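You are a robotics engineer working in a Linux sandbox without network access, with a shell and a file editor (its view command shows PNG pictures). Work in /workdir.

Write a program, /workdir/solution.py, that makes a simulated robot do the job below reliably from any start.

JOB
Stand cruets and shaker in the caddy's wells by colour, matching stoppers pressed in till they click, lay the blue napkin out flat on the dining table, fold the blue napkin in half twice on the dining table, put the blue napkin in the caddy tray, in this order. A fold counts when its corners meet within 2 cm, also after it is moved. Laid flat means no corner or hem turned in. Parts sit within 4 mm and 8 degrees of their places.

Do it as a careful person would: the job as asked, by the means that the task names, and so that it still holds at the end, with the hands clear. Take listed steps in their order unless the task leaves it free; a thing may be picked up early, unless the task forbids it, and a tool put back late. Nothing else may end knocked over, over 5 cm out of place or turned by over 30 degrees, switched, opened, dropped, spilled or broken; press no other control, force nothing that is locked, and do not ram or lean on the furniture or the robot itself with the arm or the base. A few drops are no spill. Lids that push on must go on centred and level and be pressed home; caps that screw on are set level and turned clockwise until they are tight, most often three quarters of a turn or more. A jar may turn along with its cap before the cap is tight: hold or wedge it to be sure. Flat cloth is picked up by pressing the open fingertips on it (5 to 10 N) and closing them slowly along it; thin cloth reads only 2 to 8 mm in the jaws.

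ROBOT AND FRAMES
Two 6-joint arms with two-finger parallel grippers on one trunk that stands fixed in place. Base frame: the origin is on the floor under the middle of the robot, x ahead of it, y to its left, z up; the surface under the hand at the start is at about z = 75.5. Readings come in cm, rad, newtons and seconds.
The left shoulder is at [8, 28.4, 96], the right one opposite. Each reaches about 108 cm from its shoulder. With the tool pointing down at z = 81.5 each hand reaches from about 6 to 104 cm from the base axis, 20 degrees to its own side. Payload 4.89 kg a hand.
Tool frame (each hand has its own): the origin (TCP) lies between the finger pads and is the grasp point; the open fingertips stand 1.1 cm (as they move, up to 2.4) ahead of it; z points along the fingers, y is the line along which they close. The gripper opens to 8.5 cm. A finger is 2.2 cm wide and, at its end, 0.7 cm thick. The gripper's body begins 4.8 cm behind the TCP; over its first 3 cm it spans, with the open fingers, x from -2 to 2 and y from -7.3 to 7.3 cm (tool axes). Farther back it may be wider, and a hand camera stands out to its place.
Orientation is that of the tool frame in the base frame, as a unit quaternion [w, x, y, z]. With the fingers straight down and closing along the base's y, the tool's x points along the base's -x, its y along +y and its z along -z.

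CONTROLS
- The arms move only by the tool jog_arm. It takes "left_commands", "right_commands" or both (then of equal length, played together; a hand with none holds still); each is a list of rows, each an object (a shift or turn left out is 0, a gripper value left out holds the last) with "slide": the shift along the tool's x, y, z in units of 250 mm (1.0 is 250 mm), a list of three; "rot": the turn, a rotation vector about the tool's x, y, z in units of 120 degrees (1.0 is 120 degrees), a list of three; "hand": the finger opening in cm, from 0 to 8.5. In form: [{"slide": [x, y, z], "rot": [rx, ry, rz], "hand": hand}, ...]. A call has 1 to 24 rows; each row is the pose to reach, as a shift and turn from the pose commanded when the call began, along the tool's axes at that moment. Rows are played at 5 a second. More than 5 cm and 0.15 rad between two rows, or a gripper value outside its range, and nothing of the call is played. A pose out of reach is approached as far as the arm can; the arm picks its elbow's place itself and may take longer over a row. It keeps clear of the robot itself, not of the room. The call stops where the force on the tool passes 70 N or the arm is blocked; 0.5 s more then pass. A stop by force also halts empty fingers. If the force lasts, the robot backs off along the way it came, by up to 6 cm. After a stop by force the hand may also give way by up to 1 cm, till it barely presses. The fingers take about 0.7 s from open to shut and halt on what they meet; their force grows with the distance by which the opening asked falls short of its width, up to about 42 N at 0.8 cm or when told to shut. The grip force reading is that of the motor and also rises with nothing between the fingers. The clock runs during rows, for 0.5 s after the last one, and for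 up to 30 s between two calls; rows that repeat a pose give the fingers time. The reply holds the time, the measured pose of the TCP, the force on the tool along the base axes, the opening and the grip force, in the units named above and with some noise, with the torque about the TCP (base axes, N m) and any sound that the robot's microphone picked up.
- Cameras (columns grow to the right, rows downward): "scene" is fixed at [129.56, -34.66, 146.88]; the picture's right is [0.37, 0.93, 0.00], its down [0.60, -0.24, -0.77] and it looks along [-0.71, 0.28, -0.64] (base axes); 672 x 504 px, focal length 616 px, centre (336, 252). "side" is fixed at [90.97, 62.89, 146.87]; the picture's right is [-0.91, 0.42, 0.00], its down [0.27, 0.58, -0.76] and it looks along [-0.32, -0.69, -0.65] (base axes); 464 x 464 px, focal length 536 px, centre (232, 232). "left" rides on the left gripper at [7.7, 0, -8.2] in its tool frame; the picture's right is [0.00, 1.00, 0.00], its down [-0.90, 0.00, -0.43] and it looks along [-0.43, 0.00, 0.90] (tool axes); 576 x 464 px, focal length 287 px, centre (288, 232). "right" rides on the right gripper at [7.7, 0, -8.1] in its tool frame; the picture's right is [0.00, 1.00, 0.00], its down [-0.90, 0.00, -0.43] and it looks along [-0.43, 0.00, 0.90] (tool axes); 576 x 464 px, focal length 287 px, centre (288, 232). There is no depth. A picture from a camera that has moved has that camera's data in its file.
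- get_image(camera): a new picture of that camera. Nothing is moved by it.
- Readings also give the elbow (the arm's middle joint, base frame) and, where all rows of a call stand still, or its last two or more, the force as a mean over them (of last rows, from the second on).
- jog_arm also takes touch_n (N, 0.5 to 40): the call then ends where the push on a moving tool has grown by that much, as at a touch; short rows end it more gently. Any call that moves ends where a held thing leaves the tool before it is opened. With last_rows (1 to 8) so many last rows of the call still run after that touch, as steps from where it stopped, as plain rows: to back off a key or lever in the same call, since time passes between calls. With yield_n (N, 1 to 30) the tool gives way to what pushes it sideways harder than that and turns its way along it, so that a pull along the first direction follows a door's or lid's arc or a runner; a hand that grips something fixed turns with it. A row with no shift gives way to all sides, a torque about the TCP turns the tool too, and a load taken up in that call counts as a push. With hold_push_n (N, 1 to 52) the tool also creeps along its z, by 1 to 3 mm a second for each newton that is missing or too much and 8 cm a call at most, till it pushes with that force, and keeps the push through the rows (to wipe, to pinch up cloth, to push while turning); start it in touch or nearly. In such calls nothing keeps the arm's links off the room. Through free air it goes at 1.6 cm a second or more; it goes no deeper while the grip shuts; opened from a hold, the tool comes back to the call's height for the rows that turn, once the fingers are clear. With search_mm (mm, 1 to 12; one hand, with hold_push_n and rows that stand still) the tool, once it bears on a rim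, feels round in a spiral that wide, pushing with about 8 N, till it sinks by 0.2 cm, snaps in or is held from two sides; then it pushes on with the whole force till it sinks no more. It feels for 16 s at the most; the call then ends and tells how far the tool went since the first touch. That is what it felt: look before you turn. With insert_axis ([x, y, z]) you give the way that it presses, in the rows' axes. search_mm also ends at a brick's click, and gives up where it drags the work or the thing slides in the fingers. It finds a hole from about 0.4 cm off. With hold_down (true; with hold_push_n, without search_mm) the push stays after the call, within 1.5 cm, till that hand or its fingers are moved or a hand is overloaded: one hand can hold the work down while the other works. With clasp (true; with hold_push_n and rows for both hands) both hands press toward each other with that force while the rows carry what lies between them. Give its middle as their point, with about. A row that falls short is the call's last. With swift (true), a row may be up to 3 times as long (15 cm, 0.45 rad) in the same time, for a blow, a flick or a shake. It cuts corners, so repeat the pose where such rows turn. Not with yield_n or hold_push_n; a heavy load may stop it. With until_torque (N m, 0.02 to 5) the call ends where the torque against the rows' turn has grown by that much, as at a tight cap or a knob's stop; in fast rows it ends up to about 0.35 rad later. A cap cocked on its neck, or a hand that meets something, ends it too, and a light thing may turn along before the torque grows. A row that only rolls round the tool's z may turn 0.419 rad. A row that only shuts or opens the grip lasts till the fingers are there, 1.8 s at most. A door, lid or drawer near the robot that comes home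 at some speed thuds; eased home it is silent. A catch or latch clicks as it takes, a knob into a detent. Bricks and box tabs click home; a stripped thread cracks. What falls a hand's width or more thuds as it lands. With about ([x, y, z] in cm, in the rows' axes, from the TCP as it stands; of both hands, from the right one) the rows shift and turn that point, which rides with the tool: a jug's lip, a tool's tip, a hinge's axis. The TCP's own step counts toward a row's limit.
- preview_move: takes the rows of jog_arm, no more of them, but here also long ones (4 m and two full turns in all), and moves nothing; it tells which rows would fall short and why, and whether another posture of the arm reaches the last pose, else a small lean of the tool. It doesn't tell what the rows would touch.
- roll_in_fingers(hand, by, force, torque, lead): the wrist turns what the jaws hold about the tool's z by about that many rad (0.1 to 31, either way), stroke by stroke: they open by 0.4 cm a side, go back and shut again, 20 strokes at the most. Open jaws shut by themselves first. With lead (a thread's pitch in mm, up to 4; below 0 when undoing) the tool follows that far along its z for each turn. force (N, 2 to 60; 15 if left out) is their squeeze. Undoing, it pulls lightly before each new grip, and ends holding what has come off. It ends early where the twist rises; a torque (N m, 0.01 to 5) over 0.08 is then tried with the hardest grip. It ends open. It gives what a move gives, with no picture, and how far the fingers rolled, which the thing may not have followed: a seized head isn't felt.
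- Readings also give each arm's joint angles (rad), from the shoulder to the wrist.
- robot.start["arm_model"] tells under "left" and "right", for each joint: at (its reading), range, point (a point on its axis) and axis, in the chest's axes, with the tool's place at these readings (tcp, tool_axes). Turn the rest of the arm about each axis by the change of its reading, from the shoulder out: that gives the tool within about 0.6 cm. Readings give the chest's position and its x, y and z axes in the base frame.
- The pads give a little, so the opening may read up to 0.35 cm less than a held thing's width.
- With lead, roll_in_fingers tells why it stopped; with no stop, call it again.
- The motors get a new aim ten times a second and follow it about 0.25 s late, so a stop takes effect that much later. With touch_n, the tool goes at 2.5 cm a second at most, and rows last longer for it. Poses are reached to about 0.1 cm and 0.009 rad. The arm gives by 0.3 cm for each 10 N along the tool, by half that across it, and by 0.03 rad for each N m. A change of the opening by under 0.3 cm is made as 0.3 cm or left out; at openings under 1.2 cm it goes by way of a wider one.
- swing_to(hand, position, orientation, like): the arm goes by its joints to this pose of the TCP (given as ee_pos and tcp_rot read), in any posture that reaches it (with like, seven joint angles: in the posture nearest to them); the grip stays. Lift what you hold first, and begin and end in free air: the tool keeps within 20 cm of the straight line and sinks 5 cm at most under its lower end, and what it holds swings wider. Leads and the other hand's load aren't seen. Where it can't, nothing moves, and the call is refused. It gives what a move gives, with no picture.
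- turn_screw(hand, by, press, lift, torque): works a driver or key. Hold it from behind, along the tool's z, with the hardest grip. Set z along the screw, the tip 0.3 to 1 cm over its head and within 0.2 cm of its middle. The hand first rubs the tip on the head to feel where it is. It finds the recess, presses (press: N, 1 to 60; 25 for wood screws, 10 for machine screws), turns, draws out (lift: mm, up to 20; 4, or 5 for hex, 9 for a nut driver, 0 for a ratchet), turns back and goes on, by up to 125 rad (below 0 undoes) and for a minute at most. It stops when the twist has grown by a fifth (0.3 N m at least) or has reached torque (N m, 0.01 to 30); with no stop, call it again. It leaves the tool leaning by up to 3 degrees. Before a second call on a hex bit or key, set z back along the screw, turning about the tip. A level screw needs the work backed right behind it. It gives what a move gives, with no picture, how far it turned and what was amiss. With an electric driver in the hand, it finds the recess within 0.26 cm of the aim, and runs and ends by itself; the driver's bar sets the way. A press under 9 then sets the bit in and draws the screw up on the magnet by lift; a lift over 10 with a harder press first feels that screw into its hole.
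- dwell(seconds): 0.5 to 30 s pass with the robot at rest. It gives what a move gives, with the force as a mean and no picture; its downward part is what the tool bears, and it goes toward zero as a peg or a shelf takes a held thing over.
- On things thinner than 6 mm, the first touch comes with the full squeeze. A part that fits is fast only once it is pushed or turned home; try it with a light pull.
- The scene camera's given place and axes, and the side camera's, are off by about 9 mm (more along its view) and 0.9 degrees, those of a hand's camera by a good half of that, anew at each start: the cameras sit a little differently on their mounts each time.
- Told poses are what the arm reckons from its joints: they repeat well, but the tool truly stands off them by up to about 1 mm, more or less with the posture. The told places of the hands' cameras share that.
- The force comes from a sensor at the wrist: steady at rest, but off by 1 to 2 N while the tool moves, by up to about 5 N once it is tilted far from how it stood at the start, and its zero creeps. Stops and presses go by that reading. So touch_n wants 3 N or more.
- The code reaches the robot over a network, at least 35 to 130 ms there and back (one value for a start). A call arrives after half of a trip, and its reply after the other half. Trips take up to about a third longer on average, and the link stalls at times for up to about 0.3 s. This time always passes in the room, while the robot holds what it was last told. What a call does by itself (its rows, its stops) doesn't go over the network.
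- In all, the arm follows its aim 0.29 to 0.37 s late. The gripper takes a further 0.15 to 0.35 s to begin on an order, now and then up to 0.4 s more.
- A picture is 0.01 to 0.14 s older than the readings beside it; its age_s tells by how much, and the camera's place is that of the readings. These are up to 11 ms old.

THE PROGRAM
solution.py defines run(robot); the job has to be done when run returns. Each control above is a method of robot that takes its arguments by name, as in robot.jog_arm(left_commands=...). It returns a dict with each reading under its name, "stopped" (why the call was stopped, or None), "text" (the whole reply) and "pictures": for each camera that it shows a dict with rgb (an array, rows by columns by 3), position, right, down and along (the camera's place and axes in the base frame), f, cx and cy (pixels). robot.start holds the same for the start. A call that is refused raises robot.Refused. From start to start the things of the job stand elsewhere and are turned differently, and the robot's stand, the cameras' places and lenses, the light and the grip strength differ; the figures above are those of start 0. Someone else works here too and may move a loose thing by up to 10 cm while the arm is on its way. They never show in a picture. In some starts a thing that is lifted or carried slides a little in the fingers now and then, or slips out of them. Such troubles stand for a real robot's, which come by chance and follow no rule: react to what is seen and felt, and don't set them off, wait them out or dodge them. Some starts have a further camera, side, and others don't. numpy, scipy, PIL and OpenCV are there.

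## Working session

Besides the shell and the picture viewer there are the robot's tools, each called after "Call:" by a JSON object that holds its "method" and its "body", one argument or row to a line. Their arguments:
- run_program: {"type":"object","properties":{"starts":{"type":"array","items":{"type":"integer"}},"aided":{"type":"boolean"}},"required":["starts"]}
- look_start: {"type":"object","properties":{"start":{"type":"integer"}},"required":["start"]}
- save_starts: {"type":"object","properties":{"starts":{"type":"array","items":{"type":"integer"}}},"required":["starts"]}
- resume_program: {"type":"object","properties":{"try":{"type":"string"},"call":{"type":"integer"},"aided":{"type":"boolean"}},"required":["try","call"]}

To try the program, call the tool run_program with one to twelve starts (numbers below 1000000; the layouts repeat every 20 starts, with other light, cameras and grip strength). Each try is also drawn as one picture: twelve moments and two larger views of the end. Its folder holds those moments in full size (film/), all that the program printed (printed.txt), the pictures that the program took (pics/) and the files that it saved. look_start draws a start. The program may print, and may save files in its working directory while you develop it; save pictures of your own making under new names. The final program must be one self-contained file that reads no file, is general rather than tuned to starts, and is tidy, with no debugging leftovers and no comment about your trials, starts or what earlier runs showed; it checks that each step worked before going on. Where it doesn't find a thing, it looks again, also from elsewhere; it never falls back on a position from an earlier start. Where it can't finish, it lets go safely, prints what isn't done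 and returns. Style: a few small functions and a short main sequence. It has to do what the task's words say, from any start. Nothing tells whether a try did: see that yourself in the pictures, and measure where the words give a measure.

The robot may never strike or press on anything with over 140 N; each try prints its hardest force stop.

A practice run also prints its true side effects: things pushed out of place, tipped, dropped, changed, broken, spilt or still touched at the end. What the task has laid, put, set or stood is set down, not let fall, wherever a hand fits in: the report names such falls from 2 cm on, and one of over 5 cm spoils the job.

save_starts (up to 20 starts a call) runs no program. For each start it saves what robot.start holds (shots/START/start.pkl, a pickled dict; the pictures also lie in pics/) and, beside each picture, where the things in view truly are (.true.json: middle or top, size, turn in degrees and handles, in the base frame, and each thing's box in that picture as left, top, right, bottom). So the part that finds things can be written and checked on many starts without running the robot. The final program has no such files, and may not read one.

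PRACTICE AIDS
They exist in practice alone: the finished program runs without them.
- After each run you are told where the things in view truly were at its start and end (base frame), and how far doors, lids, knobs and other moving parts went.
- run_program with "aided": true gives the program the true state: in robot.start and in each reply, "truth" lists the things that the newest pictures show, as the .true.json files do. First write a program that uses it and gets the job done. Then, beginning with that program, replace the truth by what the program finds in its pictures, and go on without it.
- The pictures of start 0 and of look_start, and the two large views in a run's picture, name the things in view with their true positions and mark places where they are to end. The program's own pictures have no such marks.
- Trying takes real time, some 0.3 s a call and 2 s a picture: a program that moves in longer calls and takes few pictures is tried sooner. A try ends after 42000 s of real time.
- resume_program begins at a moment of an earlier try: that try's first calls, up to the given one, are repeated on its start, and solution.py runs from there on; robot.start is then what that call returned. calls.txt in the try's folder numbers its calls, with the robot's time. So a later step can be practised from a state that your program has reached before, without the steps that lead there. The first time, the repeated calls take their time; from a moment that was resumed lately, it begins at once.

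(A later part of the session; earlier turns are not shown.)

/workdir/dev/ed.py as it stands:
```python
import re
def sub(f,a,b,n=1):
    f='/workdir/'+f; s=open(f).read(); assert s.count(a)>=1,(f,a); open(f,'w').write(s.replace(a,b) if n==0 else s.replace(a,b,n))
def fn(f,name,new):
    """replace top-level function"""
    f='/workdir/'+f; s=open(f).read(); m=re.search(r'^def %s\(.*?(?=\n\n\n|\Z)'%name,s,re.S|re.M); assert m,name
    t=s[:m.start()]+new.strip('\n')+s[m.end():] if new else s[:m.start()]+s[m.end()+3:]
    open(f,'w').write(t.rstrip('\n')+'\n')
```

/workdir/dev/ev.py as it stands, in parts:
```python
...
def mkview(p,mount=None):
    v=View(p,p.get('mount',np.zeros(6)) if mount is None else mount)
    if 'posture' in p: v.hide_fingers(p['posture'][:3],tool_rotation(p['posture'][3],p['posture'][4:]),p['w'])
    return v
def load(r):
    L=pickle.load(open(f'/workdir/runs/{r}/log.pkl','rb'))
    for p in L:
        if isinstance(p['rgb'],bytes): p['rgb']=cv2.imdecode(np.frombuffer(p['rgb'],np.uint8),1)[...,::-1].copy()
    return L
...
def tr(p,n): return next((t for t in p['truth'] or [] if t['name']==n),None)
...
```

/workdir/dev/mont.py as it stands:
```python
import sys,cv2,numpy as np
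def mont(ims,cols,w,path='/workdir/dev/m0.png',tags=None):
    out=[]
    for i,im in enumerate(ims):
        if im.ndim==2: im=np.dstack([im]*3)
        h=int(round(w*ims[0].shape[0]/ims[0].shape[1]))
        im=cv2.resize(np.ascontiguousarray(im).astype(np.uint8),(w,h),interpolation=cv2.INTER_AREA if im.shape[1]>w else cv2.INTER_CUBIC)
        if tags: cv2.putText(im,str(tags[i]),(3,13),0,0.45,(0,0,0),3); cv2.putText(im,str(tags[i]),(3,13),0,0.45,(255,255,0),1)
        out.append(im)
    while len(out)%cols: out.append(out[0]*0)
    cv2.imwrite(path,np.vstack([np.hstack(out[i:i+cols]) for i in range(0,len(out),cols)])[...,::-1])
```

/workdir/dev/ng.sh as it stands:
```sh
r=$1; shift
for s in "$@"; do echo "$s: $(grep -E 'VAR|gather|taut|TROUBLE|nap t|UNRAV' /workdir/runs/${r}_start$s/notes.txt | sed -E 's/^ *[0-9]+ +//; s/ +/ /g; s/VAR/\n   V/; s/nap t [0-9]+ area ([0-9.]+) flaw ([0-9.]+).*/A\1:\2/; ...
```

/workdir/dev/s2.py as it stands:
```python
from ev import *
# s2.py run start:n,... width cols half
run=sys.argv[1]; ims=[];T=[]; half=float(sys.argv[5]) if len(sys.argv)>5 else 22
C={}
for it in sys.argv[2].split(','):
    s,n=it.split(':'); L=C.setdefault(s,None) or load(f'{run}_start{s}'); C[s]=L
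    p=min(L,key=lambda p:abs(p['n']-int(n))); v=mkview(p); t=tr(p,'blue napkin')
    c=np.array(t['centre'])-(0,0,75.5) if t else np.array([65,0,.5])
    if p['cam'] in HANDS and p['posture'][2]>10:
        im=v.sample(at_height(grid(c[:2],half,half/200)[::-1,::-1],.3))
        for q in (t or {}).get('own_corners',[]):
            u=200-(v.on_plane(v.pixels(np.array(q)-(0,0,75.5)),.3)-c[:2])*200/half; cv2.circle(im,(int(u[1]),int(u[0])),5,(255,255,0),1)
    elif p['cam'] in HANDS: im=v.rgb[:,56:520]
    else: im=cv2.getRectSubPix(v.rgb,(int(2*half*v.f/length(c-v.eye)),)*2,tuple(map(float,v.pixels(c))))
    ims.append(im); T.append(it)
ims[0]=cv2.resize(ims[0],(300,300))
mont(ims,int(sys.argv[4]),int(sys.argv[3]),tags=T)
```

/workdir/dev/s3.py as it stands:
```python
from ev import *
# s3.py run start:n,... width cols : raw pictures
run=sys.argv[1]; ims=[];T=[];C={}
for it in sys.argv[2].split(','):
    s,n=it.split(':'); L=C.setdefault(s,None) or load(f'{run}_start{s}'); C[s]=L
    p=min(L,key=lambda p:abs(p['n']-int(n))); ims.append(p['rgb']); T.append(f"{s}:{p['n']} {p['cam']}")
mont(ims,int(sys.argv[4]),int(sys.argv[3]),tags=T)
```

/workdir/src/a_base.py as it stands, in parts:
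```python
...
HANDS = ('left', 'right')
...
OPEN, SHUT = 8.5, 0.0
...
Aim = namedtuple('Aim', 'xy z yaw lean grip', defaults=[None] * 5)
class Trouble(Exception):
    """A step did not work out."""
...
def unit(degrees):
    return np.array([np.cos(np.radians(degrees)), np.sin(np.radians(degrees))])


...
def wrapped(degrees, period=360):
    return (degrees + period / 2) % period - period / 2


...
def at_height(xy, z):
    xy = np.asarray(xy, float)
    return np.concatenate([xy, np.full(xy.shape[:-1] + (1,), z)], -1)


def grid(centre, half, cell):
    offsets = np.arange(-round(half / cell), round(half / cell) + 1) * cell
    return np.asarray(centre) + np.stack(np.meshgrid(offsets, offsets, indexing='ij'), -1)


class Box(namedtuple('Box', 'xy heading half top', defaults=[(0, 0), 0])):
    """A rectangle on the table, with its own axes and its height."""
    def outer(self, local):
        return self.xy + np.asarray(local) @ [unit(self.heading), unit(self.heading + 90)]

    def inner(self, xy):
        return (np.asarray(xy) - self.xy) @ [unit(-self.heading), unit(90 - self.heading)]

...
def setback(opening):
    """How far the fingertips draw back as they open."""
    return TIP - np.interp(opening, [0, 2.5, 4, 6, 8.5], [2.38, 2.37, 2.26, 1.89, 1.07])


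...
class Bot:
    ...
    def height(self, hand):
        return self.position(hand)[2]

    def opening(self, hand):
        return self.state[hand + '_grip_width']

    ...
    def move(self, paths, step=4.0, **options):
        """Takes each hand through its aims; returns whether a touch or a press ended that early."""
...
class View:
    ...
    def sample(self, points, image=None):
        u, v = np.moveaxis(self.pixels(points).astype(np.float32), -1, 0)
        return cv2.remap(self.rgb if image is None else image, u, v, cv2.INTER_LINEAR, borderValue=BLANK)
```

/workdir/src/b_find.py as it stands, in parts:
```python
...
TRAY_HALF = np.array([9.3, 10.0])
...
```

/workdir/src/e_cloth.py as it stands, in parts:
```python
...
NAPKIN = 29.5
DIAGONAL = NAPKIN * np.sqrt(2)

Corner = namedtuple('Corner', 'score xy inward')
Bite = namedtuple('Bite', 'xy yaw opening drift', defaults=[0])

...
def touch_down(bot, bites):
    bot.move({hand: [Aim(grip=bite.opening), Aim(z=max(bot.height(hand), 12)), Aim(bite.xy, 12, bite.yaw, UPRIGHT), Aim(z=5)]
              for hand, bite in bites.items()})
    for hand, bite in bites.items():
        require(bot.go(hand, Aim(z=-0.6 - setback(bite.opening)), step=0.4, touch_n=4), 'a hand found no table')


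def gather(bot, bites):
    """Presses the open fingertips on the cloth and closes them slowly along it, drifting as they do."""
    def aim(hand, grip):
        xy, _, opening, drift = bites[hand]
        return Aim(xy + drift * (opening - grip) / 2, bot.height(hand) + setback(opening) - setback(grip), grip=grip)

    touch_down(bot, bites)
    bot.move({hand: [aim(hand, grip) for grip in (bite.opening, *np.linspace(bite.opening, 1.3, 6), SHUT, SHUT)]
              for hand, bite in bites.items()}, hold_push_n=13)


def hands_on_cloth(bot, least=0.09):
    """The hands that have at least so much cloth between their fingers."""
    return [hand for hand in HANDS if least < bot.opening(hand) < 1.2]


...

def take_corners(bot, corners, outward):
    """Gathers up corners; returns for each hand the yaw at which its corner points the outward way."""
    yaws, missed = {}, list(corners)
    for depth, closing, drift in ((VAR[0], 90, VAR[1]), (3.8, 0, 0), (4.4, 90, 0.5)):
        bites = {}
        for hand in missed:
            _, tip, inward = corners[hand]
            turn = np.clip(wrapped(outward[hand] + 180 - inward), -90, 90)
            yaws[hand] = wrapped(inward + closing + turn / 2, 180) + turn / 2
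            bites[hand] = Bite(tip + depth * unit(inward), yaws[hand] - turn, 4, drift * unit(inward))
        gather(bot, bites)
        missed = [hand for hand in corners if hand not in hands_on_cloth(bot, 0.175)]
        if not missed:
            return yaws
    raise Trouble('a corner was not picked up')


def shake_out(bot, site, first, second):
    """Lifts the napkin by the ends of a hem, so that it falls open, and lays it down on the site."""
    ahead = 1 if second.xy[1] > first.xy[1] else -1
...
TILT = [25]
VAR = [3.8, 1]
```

Call:
{"method": "run_program", "body": {
  "starts": [0,1,2,3,4,5,6,8,9,13],
  "aided": true
}}

```text
start 0: the program ran to its end; ended at 237 s after 106 calls; force stops 0; side effects: none; picture: runs/042_start0/film.png
truly, at the start (base frame, cm): table caddy middle [66.0, -36.0, 77.0], turned -90.0 degrees; soy cruet middle [63.3, 21.5, 80.0], turned -90.0 degrees; vinegar cruet middle [70.8, 30.5, 80.0], turned -90.0 degrees; chili cruet middle [70.8, 21.5, 80.0], turned -90.0 degrees; sesame shaker middle [63.3, 30.5, 79.2], turned -90.0 degrees; black stopper middle [55.8, 31.6, 77.0], turned -90.0 degrees; white stopper middle [55.8, 20.6, 77.0], turned -90.0 degrees; red stopper middle [55.8, 26.1, 77.0], turned -90.0 degrees; blue napkin middle [66.5, -2.9, 77.4], its own corners [[57.6, -9.1, 75.7], [60.0, -0.1, 75.6], [64.3, 11.3, 77.3], [77.2, -8.7, 75.6]], 33% lying open; dining table top [85.0, -5.0, 75.5], turned 90.0 degrees; caddy tray top [62.9, -36.0, 76.1], turned -90.0 degrees; yellow drying tray middle [62.8, 26.0, 76.0], turned -90.0 degrees
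truly, at the end (base frame, cm): table caddy middle [66.0, -36.0, 77.0], turned -90.0 degrees; soy cruet middle [63.3, 21.5, 80.0], turned -90.0 degrees; vinegar cruet middle [70.8, 30.5, 80.0], turned -90.0 degrees; chili cruet middle [70.8, 21.5, 80.0], turned -90.0 degrees; sesame shaker middle [63.3, 30.5, 79.2], turned -90.0 degrees; black stopper middle [55.8, 31.6, 77.0], turned -90.0 degrees; white stopper middle [55.8, 20.6, 77.0], turned -90.0 degrees; red stopper middle [55.8, 26.1, 77.0], turned -90.0 degrees; blue napkin middle [66.1, -4.1, 75.7], its own corners [[57.9, -18.5, 75.6], [57.6, 8.9, 75.6], [79.9, 10.7, 76.2], [79.9, -18.6, 75.7]], 85% lying open; dining table top [85.0, -5.0, 75.5], turned 90.0 degrees; caddy tray top [62.9, -36.0, 76.1], turned -90.0 degrees; yellow drying tray middle [62.8, 26.0, 76.0], turned -90.0 degrees

start 1: the program ran to its end; ended at 234 s after 106 calls; force stops 0; side effects: none; picture: runs/042_start1/film.png
truly, at the start (base frame, cm): table caddy middle [66.2, -32.2, 77.0], turned -87.0 degrees; soy cruet middle [66.9, 27.5, 80.0], turned -94.0 degrees; vinegar cruet middle [75.1, 35.9, 80.0], turned -94.0 degrees; chili cruet middle [74.4, 26.9, 80.0], turned -94.0 degrees; sesame shaker middle [67.6, 36.5, 79.2], turned -94.0 degrees; black stopper middle [60.2, 38.0, 77.0], turned -94.0 degrees; white stopper middle [59.4, 27.0, 77.0], turned -94.0 degrees; red stopper middle [59.8, 32.5, 77.0], turned -94.0 degrees; blue napkin middle [66.5, 2.1, 77.4], its own corners [[57.6, -4.1, 75.7], [60.0, 4.9, 75.6], [64.3, 16.3, 77.3], [77.2, -3.7, 75.6]], 33% lying open; dining table top [85.0, 0.0, 75.5], turned 90.0 degrees; caddy tray top [63.1, -32.3, 76.1], turned -87.0 degrees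; yellow drying tray middle [66.8, 32.0, 76.0], turned -94.0 degrees
truly, at the end (base frame, cm): table caddy middle [66.2, -32.2, 77.0], turned -87.0 degrees; soy cruet middle [66.9, 27.5, 80.0], turned -94.0 degrees; vinegar cruet middle [75.1, 35.9, 80.0], turned -94.0 degrees; chili cruet middle [74.4, 26.9, 80.0], turned -94.0 degrees; sesame shaker middle [67.6, 36.5, 79.2], turned -94.0 degrees; black stopper middle [60.2, 38.0, 77.0], turned -94.0 degrees; white stopper middle [59.4, 27.0, 77.0], turned -94.0 degrees; red stopper middle [59.8, 32.5, 77.0], turned -94.0 degrees; blue napkin middle [64.9, 1.2, 75.6], its own corners [[56.4, -13.6, 75.6], [53.5, 14.3, 75.6], [78.4, 16.1, 76.1], [79.9, -13.0, 75.6]], 89% lying open; dining table top [85.0, 0.0, 75.5], turned 90.0 degrees; caddy tray top [63.1, -32.3, 76.1], turned -87.0 degrees; yellow drying tray middle [66.8, 32.0, 76.0], turned -94.0 degrees

start 2: the program ran to its end; ended at 214 s after 97 calls; force stops 0; side effects: none; picture: runs/042_start2/film.png
truly, at the start (base frame, cm): table caddy middle [76.0, -36.0, 77.0], turned -90.0 degrees; soy cruet middle [74.6, 22.7, 80.0], turned -91.0 degrees; vinegar cruet middle [82.2, 31.7, 80.0], turned -91.0 degrees; chili cruet middle [82.1, 22.7, 80.0], turned -91.0 degrees; sesame shaker middle [74.7, 31.7, 79.2], turned -91.0 degrees; black stopper middle [67.2, 32.8, 77.0], turned -91.0 degrees; white stopper middle [67.1, 21.8, 77.0], turned -91.0 degrees; red stopper middle [67.2, 27.3, 77.0], turned -91.0 degrees; blue napkin middle [76.5, -2.9, 77.4], its own corners [[67.6, -9.1, 75.7], [70.0, -0.1, 75.6], [74.3, 11.3, 77.3], [87.2, -8.7, 75.6]], 33% lying open; dining table top [95.0, -5.0, 75.5], turned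 90.0 degrees; caddy tray top [72.9, -36.0, 76.1], turned -90.0 degrees; yellow drying tray middle [74.2, 27.2, 76.0], turned -91.0 degrees
truly, at the end (base frame, cm): table caddy middle [76.0, -36.0, 77.0], turned -90.0 degrees; soy cruet middle [74.6, 22.7, 80.0], turned -91.0 degrees; vinegar cruet middle [82.2, 31.7, 80.0], turned -91.0 degrees; chili cruet middle [82.1, 22.7, 80.0], turned -91.0 degrees; sesame shaker middle [74.7, 31.7, 79.2], turned -91.0 degrees; black stopper middle [67.2, 32.8, 77.0], turned -91.0 degrees; white stopper middle [67.1, 21.8, 77.0], turned -91.0 degrees; red stopper middle [67.2, 27.3, 77.0], turned -91.0 degrees; blue napkin middle [70.2, -1.6, 76.1], its own corners [[61.6, -14.9, 76.6], [60.2, 11.4, 75.7], [84.3, 10.8, 75.6], [81.0, -15.7, 75.7]], 65% lying open; dining table top [95.0, -5.0, 75.5], turned 90.0 degrees; caddy tray top [72.9, -36.0, 76.1], turned -90.0 degrees; yellow drying tray middle [74.2, 27.2, 76.0], turned -91.0 degrees

start 3: the program ran to its end; ended at 332 s after 130 calls; force stops 0; side effects: none; picture: runs/042_start3/film.png
truly, at the start (base frame, cm): table caddy middle [65.7, -36.7, 77.0], turned -91.0 degrees; soy cruet middle [63.9, 22.6, 80.0], turned -102.0 degrees; vinegar cruet middle [73.2, 29.8, 80.0], turned -102.0 degrees; chili cruet middle [71.3, 21.0, 80.0], turned -102.0 degrees; sesame shaker middle [65.8, 31.4, 79.2], turned -102.0 degrees; black stopper middle [58.7, 34.0, 77.0], turned -102.0 degrees; white stopper middle [56.4, 23.2, 77.0], turned -102.0 degrees; red stopper middle [57.6, 28.6, 77.0], turned -102.0 degrees; blue napkin middle [66.5, -2.9, 77.4], its own corners [[57.6, -9.1, 75.7], [60.0, -0.1, 75.6], [64.3, 11.3, 77.3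], [77.2, -8.7, 75.6]], 33% lying open; dining table top [85.0, -5.0, 75.5], turned 90.0 degrees; caddy tray top [62.6, -36.6, 76.1], turned -91.0 degrees; yellow drying tray middle [64.4, 27.1, 76.0], turned -102.0 degrees
truly, at the end (base frame, cm): table caddy middle [65.7, -36.7, 77.0], turned -91.0 degrees; soy cruet middle [63.9, 22.6, 80.0], turned -102.0 degrees; vinegar cruet middle [73.2, 29.8, 80.0], turned -102.0 degrees; chili cruet middle [71.3, 21.0, 80.0], turned -102.0 degrees; sesame shaker middle [65.8, 31.4, 79.2], turned -102.0 degrees; black stopper middle [58.7, 34.0, 77.0], turned -102.0 degrees; white stopper middle [56.4, 23.2, 77.0], turned -102.0 degrees; red stopper middle [57.6, 28.6, 77.0], turned -102.0 degrees; blue napkin middle [68.6, -5.5, 75.7], its own corners [[53.8, -20.1, 75.6], [54.6, 9.1, 75.6], [81.2, 8.4, 75.6], [82.3, -18.0, 75.6]], 89% lying open; dining table top [85.0, -5.0, 75.5], turned 90.0 degrees; caddy tray top [62.6, -36.6, 76.1], turned -91.0 degrees; yellow drying tray middle [64.4, 27.1, 76.0], turned -102.0 degrees

start 4: the program ran to its end; ended at 305 s after 125 calls; force stops 0; side effects: none; picture: runs/042_start4/film.png
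truly, at the start (base frame, cm): table caddy middle [65.8, -36.9, 77.0], turned -92.0 degrees; soy cruet middle [65.0, 22.8, 80.0], turned -93.0 degrees; vinegar cruet middle [72.9, 31.5, 80.0], turned -93.0 degrees; chili cruet middle [72.5, 22.5, 80.0], turned -93.0 degrees; sesame shaker middle [65.4, 31.8, 79.2], turned -93.0 degrees; black stopper middle [57.9, 33.2, 77.0], turned -93.0 degrees; white stopper middle [57.4, 22.2, 77.0], turned -93.0 degrees; red stopper middle [57.7, 27.7, 77.0], turned -93.0 degrees; blue napkin middle [66.5, -2.9, 77.4], its own corners [[57.6, -9.1, 75.7], [60.0, -0.1, 75.6], [64.3, 11.3, 77.3], [77.2, -8.7, 75.6]], 33% lying open; dining table top [85.0, -5.0, 75.5], turned 90.0 degrees; caddy tray top [62.7, -36.8, 76.1], turned -92.0 degrees; yellow drying tray middle [64.7, 27.4, 76.0], turned -93.0 degrees
truly, at the end (base frame, cm): table caddy middle [65.8, -36.9, 77.0], turned -92.0 degrees; soy cruet middle [65.0, 22.8, 80.0], turned -93.0 degrees; vinegar cruet middle [72.9, 31.5, 80.0], turned -93.0 degrees; chili cruet middle [72.5, 22.5, 80.0], turned -93.0 degrees; sesame shaker middle [65.4, 31.8, 79.2], turned -93.0 degrees; black stopper middle [57.9, 33.2, 77.0], turned -93.0 degrees; white stopper middle [57.4, 22.2, 77.0], turned -93.0 degrees; red stopper middle [57.7, 27.7, 77.0], turned -93.0 degrees; blue napkin middle [68.3, -4.2, 75.7], its own corners [[53.5, -17.8, 75.6], [59.4, 10.5, 75.8], [82.4, 9.8, 76.0], [82.7, -19.3, 76.1]], 89% lying open; dining table top [85.0, -5.0, 75.5], turned 90.0 degrees; caddy tray top [62.7, -36.8, 76.1], turned -92.0 degrees; yellow drying tray middle [64.7, 27.4, 76.0], turned -93.0 degrees

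start 5: the program ran to its end; ended at 205 s after 94 calls; force stops 0; side effects: none; picture: runs/042_start5/film.png
truly, at the start (base frame, cm): table caddy middle [64.9, -42.2, 77.0], turned -93.0 degrees; soy cruet middle [63.0, 17.6, 80.0], turned -96.0 degrees; vinegar cruet middle [71.4, 25.8, 80.0], turned -96.0 degrees; chili cruet middle [70.5, 16.9, 80.0], turned -96.0 degrees; sesame shaker middle [63.9, 26.6, 79.2], turned -96.0 degrees; black stopper middle [56.5, 28.3, 77.0], turned -96.0 degrees; white stopper middle [55.4, 17.4, 77.0], turned -96.0 degrees; red stopper middle [56.0, 22.9, 77.0], turned -96.0 degrees; blue napkin middle [66.5, -7.9, 77.4], its own corners [[57.6, -14.1, 75.7], [60.0, -5.1, 75.6], [64.3, 6.3, 77.3], [77.2, -13.7, 75.6]], 33% lying open; dining table top [85.0, -10.0, 75.5], turned 90.0 degrees; caddy tray top [61.8, -42.1, 76.1], turned -93.0 degrees; yellow drying tray middle [62.9, 22.2, 76.0], turned -96.0 degrees
truly, at the end (base frame, cm): table caddy middle [64.9, -42.2, 77.0], turned -93.0 degrees; soy cruet middle [63.0, 17.6, 80.0], turned -96.0 degrees; vinegar cruet middle [71.4, 25.8, 80.0], turned -96.0 degrees; chili cruet middle [70.5, 16.9, 80.0], turned -96.0 degrees; sesame shaker middle [63.9, 26.6, 79.2], turned -96.0 degrees; black stopper middle [56.5, 28.3, 77.0], turned -96.0 degrees; white stopper middle [55.4, 17.4, 77.0], turned -96.0 degrees; red stopper middle [56.0, 22.9, 77.0], turned -96.0 degrees; blue napkin middle [66.2, -8.8, 75.9], its own corners [[52.4, -23.4, 75.6], [55.6, 4.6, 75.6], [79.0, 5.9, 75.6], [79.2, -23.4, 75.6]], 83% lying open; dining table top [85.0, -10.0, 75.5], turned 90.0 degrees; caddy tray top [61.8, -42.1, 76.1], turned -93.0 degrees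; yellow drying tray middle [62.9, 22.2, 76.0], turned -96.0 degrees

start 6: the program ran to its end; ended at 203 s after 88 calls; force stops 0; side effects: blue napkin is still touched; picture: runs/042_start6/film.png
truly, at the start (base frame, cm): table caddy middle [65.4, -36.8, 77.0], turned -88.0 degrees; soy cruet middle [66.0, 21.6, 80.0], turned -77.0 degrees; vinegar cruet middle [71.4, 32.0, 80.0], turned -77.0 degrees; chili cruet middle [73.4, 23.2, 80.0], turned -77.0 degrees; sesame shaker middle [64.1, 30.3, 79.2], turned -77.0 degrees; black stopper middle [56.5, 29.7, 77.0], turned -77.0 degrees; white stopper middle [58.9, 18.9, 77.0], turned -77.0 degrees; red stopper middle [57.7, 24.3, 77.0], turned -77.0 degrees; blue napkin middle [66.5, -2.9, 77.4], its own corners [[57.6, -9.1, 75.7], [60.0, -0.1, 75.6], [64.3, 11.3, 77.3], [77.2, -8.7, 75.6]], 33% lying open; dining table top [85.0, -5.0, 75.5], turned 90.0 degrees; caddy tray top [62.3, -36.9, 76.1], turned -88.0 degrees; yellow drying tray middle [64.6, 25.8, 76.0], turned -77.0 degrees
truly, at the end (base frame, cm): table caddy middle [65.4, -36.8, 77.0], turned -88.0 degrees; soy cruet middle [66.0, 21.6, 80.0], turned -77.0 degrees; vinegar cruet middle [71.4, 32.0, 80.0], turned -77.0 degrees; chili cruet middle [73.4, 23.2, 80.0], turned -77.0 degrees; sesame shaker middle [64.1, 30.3, 79.2], turned -77.0 degrees; black stopper middle [56.5, 29.7, 77.0], turned -77.0 degrees; white stopper middle [58.9, 18.9, 77.0], turned -77.0 degrees; red stopper middle [57.7, 24.3, 77.0], turned -77.0 degrees; blue napkin middle [57.2, -7.7, 93.2], its own corners [[57.6, -23.4, 82.3], [58.4, 3.9, 78.1], [61.6, 3.2, 104.9], [60.9, -16.2, 104.4]], 18% lying open; dining table top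 [85.0, -5.0, 75.5], turned 90.0 degrees; caddy tray top [62.3, -36.9, 76.1], turned -88.0 degrees; yellow drying tray middle [64.6, 25.8, 76.0], turned -77.0 degrees

start 8: the program ran to its end; ended at 275 s after 113 calls; force stops 0; side effects: none; picture: runs/042_start8/film.png
truly, at the start (base frame, cm): table caddy middle [76.0, -41.0, 77.0], turned -90.0 degrees; soy cruet middle [76.2, 16.9, 80.0], turned -94.0 degrees; vinegar cruet middle [84.3, 25.4, 80.0], turned -94.0 degrees; chili cruet middle [83.7, 16.4, 80.0], turned -94.0 degrees; sesame shaker middle [76.8, 25.9, 79.2], turned -94.0 degrees; black stopper middle [69.3, 27.3, 77.0], turned -94.0 degrees; white stopper middle [68.7, 16.4, 77.0], turned -94.0 degrees; red stopper middle [69.0, 21.9, 77.0], turned -94.0 degrees; blue napkin middle [76.5, -7.9, 77.4], its own corners [[67.6, -14.1, 75.7], [70.0, -5.1, 75.6], [74.3, 6.3, 77.3], [87.2, -13.7, 75.6]], 33% lying open; dining table top [95.0, -10.0, 75.5], turned 90.0 degrees; caddy tray top [72.9, -41.0, 76.1], turned -90.0 degrees; yellow drying tray middle [76.0, 21.4, 76.0], turned -94.0 degrees
truly, at the end (base frame, cm): table caddy middle [76.0, -41.0, 77.0], turned -90.0 degrees; soy cruet middle [76.2, 16.9, 80.0], turned -94.0 degrees; vinegar cruet middle [84.3, 25.4, 80.0], turned -94.0 degrees; chili cruet middle [83.7, 16.4, 80.0], turned -94.0 degrees; sesame shaker middle [76.8, 25.9, 79.2], turned -94.0 degrees; black stopper middle [69.3, 27.3, 77.0], turned -94.0 degrees; white stopper middle [68.7, 16.4, 77.0], turned -94.0 degrees; red stopper middle [69.0, 21.9, 77.0], turned -94.0 degrees; blue napkin middle [72.5, -10.5, 75.7], its own corners [[58.4, -25.1, 75.6], [57.5, 4.1, 75.6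], [86.9, 3.7, 76.2], [87.6, -23.7, 75.6]], 93% lying open; dining table top [95.0, -10.0, 75.5], turned 90.0 degrees; caddy tray top [72.9, -41.0, 76.1], turned -90.0 degrees; yellow drying tray middle [76.0, 21.4, 76.0], turned -94.0 degrees

start 9: the program ran to its end; ended at 299 s after 125 calls; force stops 0; side effects: none; picture: runs/042_start9/film.png
truly, at the start (base frame, cm): table caddy middle [64.9, -46.1, 77.0], turned -90.0 degrees; soy cruet middle [65.6, 12.5, 80.0], turned -87.0 degrees; vinegar cruet middle [72.7, 21.9, 80.0], turned -87.0 degrees; chili cruet middle [73.1, 12.9, 80.0], turned -87.0 degrees; sesame shaker middle [65.2, 21.5, 79.2], turned -87.0 degrees; black stopper middle [57.6, 22.1, 77.0], turned -87.0 degrees; white stopper middle [58.2, 11.1, 77.0], turned -87.0 degrees; red stopper middle [57.9, 16.6, 77.0], turned -87.0 degrees; blue napkin middle [66.5, -12.9, 77.4], its own corners [[57.6, -19.1, 75.7], [60.0, -10.1, 75.6], [64.3, 1.3, 77.3], [77.2, -18.7, 75.6]], 33% lying open; dining table top [85.0, -15.0, 75.5], turned 90.0 degrees; caddy tray top [61.8, -46.1, 76.1], turned -90.0 degrees; yellow drying tray middle [64.9, 17.0, 76.0], turned -87.0 degrees
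truly, at the end (base frame, cm): table caddy middle [64.9, -46.1, 77.0], turned -90.0 degrees; soy cruet middle [65.6, 12.5, 80.0], turned -87.0 degrees; vinegar cruet middle [72.7, 21.9, 80.0], turned -87.0 degrees; chili cruet middle [73.1, 12.9, 80.0], turned -87.0 degrees; sesame shaker middle [65.2, 21.5, 79.2], turned -87.0 degrees; black stopper middle [57.6, 22.1, 77.0], turned -87.0 degrees; white stopper middle [58.2, 11.1, 77.0], turned -87.0 degrees; red stopper middle [57.9, 16.6, 77.0], turned -87.0 degrees; blue napkin middle [66.7, -13.0, 75.7], its own corners [[58.7, -25.8, 76.1], [57.5, 1.4, 75.7], [79.6, -0.3, 77.2], [77.7, -27.8, 75.6]], 79% lying open; dining table top [85.0, -15.0, 75.5], turned 90.0 degrees; caddy tray top [61.8, -46.1, 76.1], turned -90.0 degrees; yellow drying tray middle [64.9, 17.0, 76.0], turned -87.0 degrees

start 13: the program ran to its end; ended at 308 s after 125 calls; force stops 0; side effects: none; picture: runs/042_start13/film.png
truly, at the start (base frame, cm): table caddy middle [64.7, -46.7, 77.0], turned -91.0 degrees; soy cruet middle [65.7, 12.1, 80.0], turned -94.0 degrees; vinegar cruet middle [73.7, 20.6, 80.0], turned -94.0 degrees; chili cruet middle [73.2, 11.6, 80.0], turned -94.0 degrees; sesame shaker middle [66.2, 21.0, 79.2], turned -94.0 degrees; black stopper middle [58.8, 22.5, 77.0], turned -94.0 degrees; white stopper middle [58.1, 11.5, 77.0], turned -94.0 degrees; red stopper middle [58.5, 17.0, 77.0], turned -94.0 degrees; blue napkin middle [66.5, -12.8, 77.4], its own corners [[57.6, -19.1, 75.7], [60.0, -10.1, 75.6], [64.3, 1.4, 77.3], [77.2, -18.6, 75.6]], 33% lying open; dining table top [85.0, -15.0, 75.5], turned 90.0 degrees; caddy tray top [61.6, -46.6, 76.1], turned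 -91.0 degrees; yellow drying tray middle [65.5, 16.6, 76.0], turned -94.0 degrees
truly, at the end (base frame, cm): table caddy middle [64.7, -46.7, 77.0], turned -91.0 degrees; soy cruet middle [65.7, 12.1, 80.0], turned -94.0 degrees; vinegar cruet middle [73.7, 20.6, 80.0], turned -94.0 degrees; chili cruet middle [73.2, 11.6, 80.0], turned -94.0 degrees; sesame shaker middle [66.2, 21.0, 79.2], turned -94.0 degrees; black stopper middle [58.8, 22.5, 77.0], turned -94.0 degrees; white stopper middle [58.1, 11.5, 77.0], turned -94.0 degrees; red stopper middle [58.5, 17.0, 77.0], turned -94.0 degrees; blue napkin middle [68.4, -14.7, 75.6], its own corners [[52.9, -28.8, 75.6], [54.3, 0.4, 75.6], [83.9, -0.4, 75.6], [82.3, -29.7, 75.6]], 99% lying open; dining table top [85.0, -15.0, 75.5], turned 90.0 degrees; caddy tray top [61.6, -46.6, 76.1], turned -91.0 degrees; yellow drying tray middle [65.5, 16.6, 76.0], turned -94.0 degrees
```

```bash
cd /workdir/dev; sh ng.sh 042 0 3 4 8 9 13 1 2 5 6
```

```text
0: 
   V XD A0.33:10.33 r 0.2 l 0.2 taut 21.89 A0.89:4.03
   V HH A0.98:1.33 l 0.2 r 0.2 taut 20.78 A0.83:4.53
   V PP A0.83:4.58 l 0.2 r 0.2 taut 25.95 A0.84:4.07 A0.84:4.06 
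3: 
   V XD A0.33:10.32 r 0.44 l 0.2 taut 22.37 A0.86:6.27
   V HH A0.99:0.6 l 0.36 r 0.32 taut 20.76 A0.91:1.37
   V PP A0.96:1.23 r 0.48 l 0.53 taut 26.56 A0.87:3.22 A0.89:1.56 
4: 
   V XD A0.33:10.27 r 0.33 l 0.2 taut 22.42 A0.92:3.5
   V HH A0.92:2.01 l 0.2 r 0.44 taut 20.88 A0.89:2.1
   V PP A0.98:0.67 l 0.2 r 0.23 taut 26.2 A0.91:3.07 A0.88:2.58 
8: 
   V XD A0.32:10.39 r 0.19 l 0.25 taut 22.34 A0.94:2.88
   V HH A0.99:0.41 l 0.25 r 0.28 taut 20.83 A0.84:3.61
   V PP A0.84:3.64 r 0.25 l 0.25 taut 26.9 A0.89:4.42 A0.92:2.56 
9: 
   V XD A0.33:10.35 r 0.2 l 0.2 taut 21.95 A0.94:1.42
   V HH A0.98:1.32 l 0.48 r 0.27 taut 20.77 A0.93:1.95
   V PP A0.92:2.41 l 0.2 r 0.27 taut 26.69 A0.86:2.99 A0.8:3.16 
13: 
   V XD A0.33:10.27 r 0.25 l 0.25 taut 22.56 A0.97:1.42
   V HH A1.0:0.65 l 0.28 r 0.37 taut 20.89 A0.92:2.0
   V PP A0.97:1.28 r 0.19 l 0.25 taut 26.86 A0.88:2.33 A0.98:0.73 
1: 
   V HH A0.32:10.35 r 0.48 l 0.21 taut 18.05 A0.73:4.34
   V PP A0.73:4.28 l 0.37 r 0.21 taut 26.06 A0.83:3.57
   V HH A0.83:3.58 r 0.32 l 0.21 taut 19.48 A0.87:2.3 A0.87:2.99 
2: 
   V HH A0.33:10.31 r 0.24 l 0.24 taut 18.37 A0.81:3.66
   V PP A0.81:3.67 l 0.45 r 0.35 taut 23.76 A0.77:3.79
   V HH A0.77:3.84 l 0.4 r 0.16 r 0.4 taut 20.72 A0.65:4.06 A0.65:4.02 
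5: 
   V HH A0.33:10.29 r 0.23 l 0.23 taut 18.51 A0.82:3.39
   V PP A0.82:3.37 l 0.39 r 0.31 taut 22.91 A0.74:3.25
   V HH A0.74:3.23 r 0.39 l 0.23 taut 19.34 A0.82:3.06 A0.82:3.03 
6: 
   V HH A0.33:10.25 r 0.29 l 0.25 taut 19.42 A0.82:3.44
   V PP A0.82:3.39 l 0.25 r 0.25 taut 26.96 A0.86:3.25
   V HH A0.86:2.8 r 0.29 l 0.29 TROUBLE the napkin slipped 
```

```bash
cd /workdir/dev; python sh.py 042 'flat#3,flat#5' 300 20 4 >/dev/null; python - <<'E'
from ev import *
it=[]
for s in (0,3,4,8,9,13):
    L=load(f'042_start{s}'); P=[p['n'] for p in L if p['tag']=='flat']; it+=[f'{s}:{P[3]}',f'{s}:{P[5]}']
print(','.join(it)); import os; os.system('python s2.py 042 %s 330 4 19'%','.join(it))
E
```

```text
0:42,0:58,3:42,3:58,4:42,4:53,8:42,8:53,9:42,9:53,13:42,13:53
```

View /workdir/dev/m0.png

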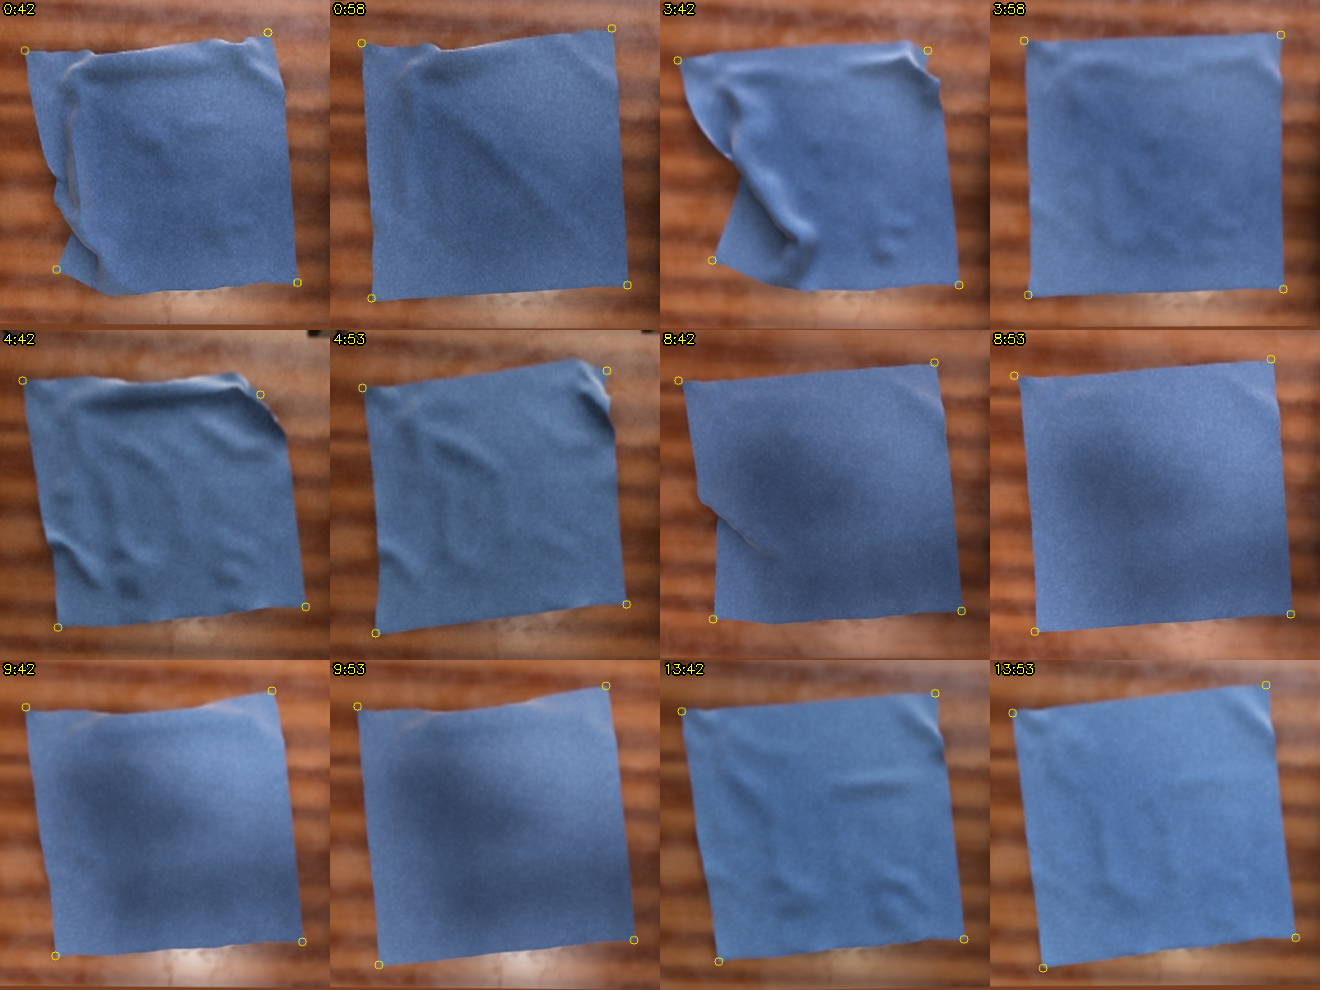

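```bash
cd /workdir/dev; python - <<'E'
from ed import *
f='src/e_cloth.py'
sub(f,"Bite = namedtuple('Bite', 'xy yaw opening drift', defaults=[0])","Bite = namedtuple('Bite', 'xy yaw opening')")
fn(f,'gather','''
def gather(bot, bites):
    """Presses the open fingertips on the cloth and closes them slowly along it."""
    touch_down(bot, bites)
    bot.move({hand: [Aim(bite.xy, bot.height(hand) + setback(bite.opening) - setback(grip), grip=grip)
                     for grip in (bite.opening, *np.linspace(bite.opening, 1.3, 6), SHUT, SHUT)]
              for hand, bite in bites.items()}, hold_push_n=13)
''')
fn(f,'take_corners','''
def take_corners(bot, corners, outward):
    """Gathers up corners; returns for each hand the yaw at which its corner points the outward way.

    Cloth pleats more readily along one diagonal than the other, so a thin bite is repeated crosswise.
    """
    yaws = {}
    for attempt, depth in enumerate((3.25, 3.5, 3.8, 4.1)):
        bites = {}
        for k, (hand, (_, tip, inward)) in enumerate(corners.items()):
            if hand not in hands_on_cloth(bot, FIRM):
                turn = np.clip(wrapped(outward[hand] + 180 - inward), -90, 90)
                yaws[hand] = wrapped(inward + 90 * (attempt + k + 1) + turn / 2, 180) + turn / 2
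                bites[hand] = Bite(tip + depth * unit(inward), yaws[hand] - turn, 4)
        gather(bot, bites)
        if holding(bot, corners, FIRM):
            return yaws
    raise Trouble('a corner was not picked up')
''')
fn(f,'hands_on_cloth','''
def hands_on_cloth(bot, least=THIN):
    """The hands that have at least so much cloth between their fingers."""
    return [hand for hand in HANDS if least < bot.opening(hand) < 1.2]
''')
fn(f,'holding','''
def holding(bot, hands, least=THIN):
    return set(hands) <= set(hands_on_cloth(bot, least))
''')
sub(f,"DIAGONAL = NAPKIN * np.sqrt(2)\n","DIAGONAL = NAPKIN * np.sqrt(2)\nTHIN, FIRM = 0.09, 0.175\n")
sub(f,"\nVAR = [3.8, 1]","")
E
python - <<'E'
from ev import *
ims=[];T=[]
for r in ('040_start7','040_start18','037_start4','037_start7','037_start10','037_start0','037_start8','037_start14','036_start1'):
    try: L=load(r)
    except Exception as e: print(r,e); continue
    P=[p for p in L if p['tag']=='quarter']; p=P[-1]; t=tr(p,'blue napkin'); c=tr(p,'caddy tray')
    b=Box(np.array(c['top'][:2]),c['yaw']+90,TRAY_HALF)
    K=np.array(t['own_corners']); print(r,np.c_[b.inner(K[:,:2]),K[:,2]-76.1].round(1).tolist())
    im=mkview(p).sample(at_height(b.outer(grid((0,0),12,.06)[::-1,::-1]),1.5)); ims.append(im);T.append(r)
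mont(ims,4,380,tags=T)
E
```

```text
040_start7 [[-9.2, -8.5, 2.2], [-7.8, -7.7, 1.3], [-7.3, -7.6, 2.1], [-9.4, -8.6, 2.3]]
040_start18 [[-6.7, -6.4, 2.0], [-6.7, -6.2, 2.6], [-7.7, -5.3, 1.0], [-7.0, -7.6, 1.5]]
037_start4 [Errno 2] No such file or directory: '/workdir/runs/037_start4/log.pkl'
037_start7 [Errno 2] No such file or directory: '/workdir/runs/037_start7/log.pkl'
037_start10 [Errno 2] No such file or directory: '/workdir/runs/037_start10/log.pkl'
037_start0 [Errno 2] No such file or directory: '/workdir/runs/037_start0/log.pkl'
037_start8 [Errno 2] No such file or directory: '/workdir/runs/037_start8/log.pkl'
037_start14 [Errno 2] No such file or directory: '/workdir/runs/037_start14/log.pkl'
036_start1 [Errno 2] No such file or directory: '/workdir/runs/036_start1/log.pkl'
```

View /workdir/dev/m0.png

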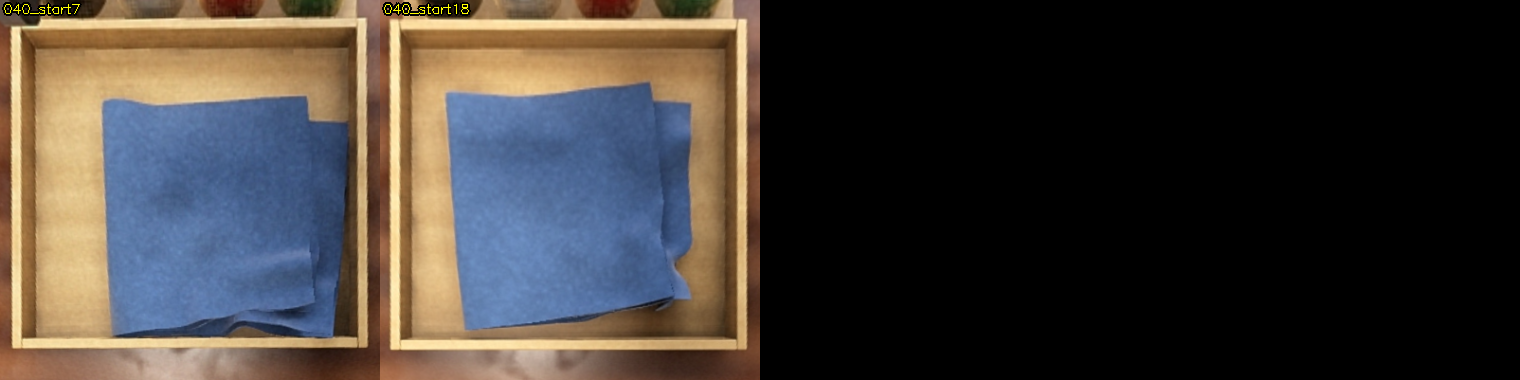

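```bash
cd /workdir/dev; python - <<'E'
from ev import *
for r in ('040_start7','040_start18'):
    L=load(r); print(r)
    for p in L:
        if p['tag'] in('quarter','scoop','stow','strip'):
            t=tr(p,'blue napkin'); print(p['n'],p['tag'],p['posture'].round(1).tolist(),p['w'],t and (np.array(t['own_corners'])-[*p['posture'][:2],75.5]).round(1).tolist())
E
python s3.py 040 7:184,7:190,7:200,7:204,7:207,18:197,18:203,18:213,18:217,18:220 320 5; grep -hE "MAX|pre|post" ../runs/037_start{0,4,7,8,10,14}/notes.txt ../runs/036_start1/notes.txt | grep MAX | cut -c1-130 | sed 's/, /,/g'
```

```text
040_start7
186 strip [52.9, -0.1, 19.4, -0.3, 0.1, 0.3] 8.52 [[-6.3, -14.6, 0.1], [-6.0, 14.4, 0.8], [-5.8, 14.8, -0.8], [-6.0, -14.9, -0.6]]
190 scoop [47.7, 12.2, 0.6, 89.7, -41.9, 0.3] 0.27 [[-1.1, -26.8, 0.1], [-0.6, 1.8, 1.3], [0.2, 2.1, 0.1], [-0.9, -27.1, -0.8]]
198 quarter [54.8, -0.6, 17.4, -60.0, 0.3, -0.2] 8.52 [[-8.2, -14.4, 0.2], [-7.1, -13.9, 0.3], [-7.3, -14.1, 0.5], [-8.0, -14.6, -0.6]]
200 quarter [55.2, -8.1, 17.6, 0.1, -0.0, 0.2] 8.52 [[-8.6, -6.9, 0.2], [-7.5, -6.4, 0.3], [-7.7, -6.6, 0.5], [-8.4, -7.1, -0.6]]
204 scoop [47.8, -11.6, 0.7, 90.0, -42.2, 0.0] 0.33 [[-0.8, -3.2, 1.8], [-0.3, -2.9, 1.2], [-0.3, -3.0, 1.6], [-1.3, -3.4, 1.1]]
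207 stow [68.8, -31.9, 20.7, 114.8, -10.0, 22.8] 0.27 [[1.1, -2.2, 23.2], [1.1, -2.2, 22.3], [1.4, -2.0, 22.6], [0.7, -2.6, 23.2]]
215 quarter [67.2, -32.8, 17.5, -60.0, 0.2, 0.4] 8.52 [[-9.8, -7.4, 2.8], [-8.4, -6.7, 1.9], [-7.9, -6.6, 2.7], [-10.0, -7.5, 2.9]]
217 quarter [66.0, -34.5, 17.5, 0.2, -0.3, -0.2] 8.52 [[-8.6, -5.7, 2.8], [-7.2, -5.0, 1.9], [-6.7, -4.9, 2.7], [-8.8, -5.8, 2.9]]
040_start18
199 strip [47.9, 1.9, 19.4, 0.5, -0.3, 0.2] 8.52 [[-6.1, 14.7, 0.4], [-6.2, 14.5, 0.0], [-6.1, -14.8, -0.3], [-5.9, -14.6, 0.2]]
203 scoop [42.8, 14.3, 0.5, 89.9, -42.3, 0.2] 0.2 [[-1.0, 2.0, 1.7], [-0.7, 1.9, 1.3], [-1.0, -27.2, -0.3], [-0.8, -27.0, 0.2]]
211 quarter [49.4, 1.2, 17.5, -60.2, 0.0, 0.0] 8.52 [[-6.6, -13.8, 0.5], [-7.1, -14.0, 0.8], [-6.8, -15.0, 0.1], [-6.6, -15.1, 0.3]]
213 quarter [50.3, -6.1, 17.4, 0.2, -0.1, 0.1] 8.52 [[-7.5, -6.5, 0.5], [-8.0, -6.7, 0.8], [-7.7, -7.7, 0.1], [-7.5, -7.8, 0.3]]
217 scoop [42.7, -10.3, 0.8, 90.3, -42.4, 0.2] 0.28 [[-0.2, -2.2, 1.0], [-0.6, -2.3, 1.6], [-0.5, -3.3, 0.1], [-0.4, -3.4, 0.7]]
220 stow [64.9, -26.0, 20.7, 115.0, -10.1, 22.6] 0.28 [[0.8, -1.7, 21.8], [0.8, -1.5, 22.5], [0.1, -2.9, 22.1], [0.6, -3.0, 22.2]]
228 quarter [63.3, -26.7, 17.5, -59.9, -0.5, 0.1] 8.52 [[-7.1, -5.7, 2.6], [-7.1, -5.5, 3.2], [-8.1, -4.6, 1.6], [-7.4, -6.9, 2.1]]
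230 quarter [63.1, -26.3, 17.5, 0.0, 0.2, 0.0] 8.52 [[-6.9, -6.1, 2.6], [-6.9, -5.9, 3.2], [-7.9, -5.0, 1.6], [-7.2, -7.3, 2.1]]
 340    true MAX 0.7 [[-0.1,-0.4],[0.1,0.2],[0.1,0.2],[-0.0,0.0]] x -0.49 top 76.9
 340    pre MAX 0.7 [[-0.1,-0.4],[0.1,0.2],[0.1,0.2],[-0.0,0.0]] x -0.49 top 76.9
 344    post MAX 1.5 [[-0.3,-0.5],[0.1,0.1],[0.4,0.4],[-0.3,0.0]] x -0.34 top 77.7
 359    true MAX 1.5 [[-0.5,-0.4],[0.5,0.2],[0.5,0.6],[-0.5,-0.2]] x 12.79 top 77.7
 524    true MAX 1.4 [[0.2,-0.5],[-0.2,0.8],[-0.1,0.1],[0.1,-0.4]] x -0.63 top 77.1
 524    pre MAX 1.4 [[0.2,-0.5],[-0.2,0.8],[-0.1,0.1],[0.1,-0.4]] x -0.63 top 77.1
 528    post MAX 1.4 [[0.1,-0.4],[0.0,0.6],[0.0,0.1],[-0.1,-0.2]] x -0.68 top 77.7
 542    true MAX 1.8 [[-0.2,-0.6],[0.4,0.7],[0.3,0.7],[-0.6,-0.7]] x 10.99 top 78.2
 409    true MAX 1.3 [[0.1,-0.7],[-0.2,0.5],[-0.1,0.4],[0.2,-0.4]] x -0.73 top 76.9
 409    pre MAX 1.3 [[0.1,-0.7],[-0.2,0.5],[-0.1,0.4],[0.2,-0.4]] x -0.73 top 76.9
 413    post MAX 1.2 [[-0.1,-0.5],[0.1,0.5],[0.2,0.3],[-0.1,-0.2]] x -0.81 top 77.7
 427    true MAX 1.7 [[-0.1,-0.8],[0.4,0.6],[0.5,0.8],[-0.6,-0.5]] x 10.32 top 78.3
 353    true MAX 0.6 [[-0.2,-0.1],[0.3,0.1],[0.0,-0.1],[-0.1,0.2]] x -0.32 top 77.0
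 353    pre MAX 0.6 [[-0.2,-0.1],[0.3,0.1],[0.0,-0.1],[-0.1,0.2]] x -0.32 top 77.0
 357    post MAX 0.9 [[-0.0,-0.2],[0.2,0.1],[-0.0,-0.1],[-0.1,0.2]] x -0.27 top 77.2
 372    true MAX 0.8 [[-0.2,-0.2],[0.2,0.2],[0.1,0.3],[-0.2,-0.4]] x 12.76 top 77.7
 466    true MAX 1.0 [[-0.1,-0.2],[0.2,0.1],[-0.1,0.4],[0.1,-0.2]] x -0.55 top 76.8
 466    pre MAX 1.0 [[-0.1,-0.2],[0.2,0.1],[-0.1,0.4],[0.1,-0.2]] x -0.55 top 76.8
 470    post MAX 1.2 [[0.1,-0.2],[0.1,0.1],[-0.1,0.5],[-0.0,-0.2]] x -0.33 top 77.4
 484    true MAX 2.2 [[-0.2,-0.6],[0.8,0.1],[0.6,0.8],[-1.1,-0.4]] x 11.27 top 78.5
 354    true MAX 0.5 [[-0.1,-0.2],[0.0,-0.0],[0.1,-0.0],[0.0,0.3]] x -0.49 top 77.0
 354    pre MAX 0.5 [[-0.1,-0.2],[0.0,-0.0],[0.1,-0.0],[0.0,0.3]] x -0.49 top 77.0
 358    post MAX 1.1 [[-0.1,-0.3],[-0.0,0.0],[0.4,-0.1],[-0.1,0.4]] x -0.34 top 77.2
 373    true MAX 0.9 [[-0.1,-0.3],[0.1,0.2],[0.3,0.3],[-0.2,-0.1]] x 12.54 top 77.5
 391    true MAX 1.4 [[-0.2,-0.1],[0.1,0.2],[0.3,-0.4],[-0.1,0.3]] x -0.51 top 77.2
 391    pre MAX 1.4 [[-0.2,-0.1],[0.1,0.2],[0.3,-0.4],[-0.1,0.3]] x -0.51 top 77.2
 395    post MAX 1.2 [[-0.2,-0.1],[0.1,0.1],[0.3,-0.3],[-0.2,0.4]] x -0.53 top 77.2
 410    true MAX 1.1 [[-0.1,-0.1],[0.2,0.2],[0.4,-0.0],[-0.4,-0.0]] x 12.59 top 77.5
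```

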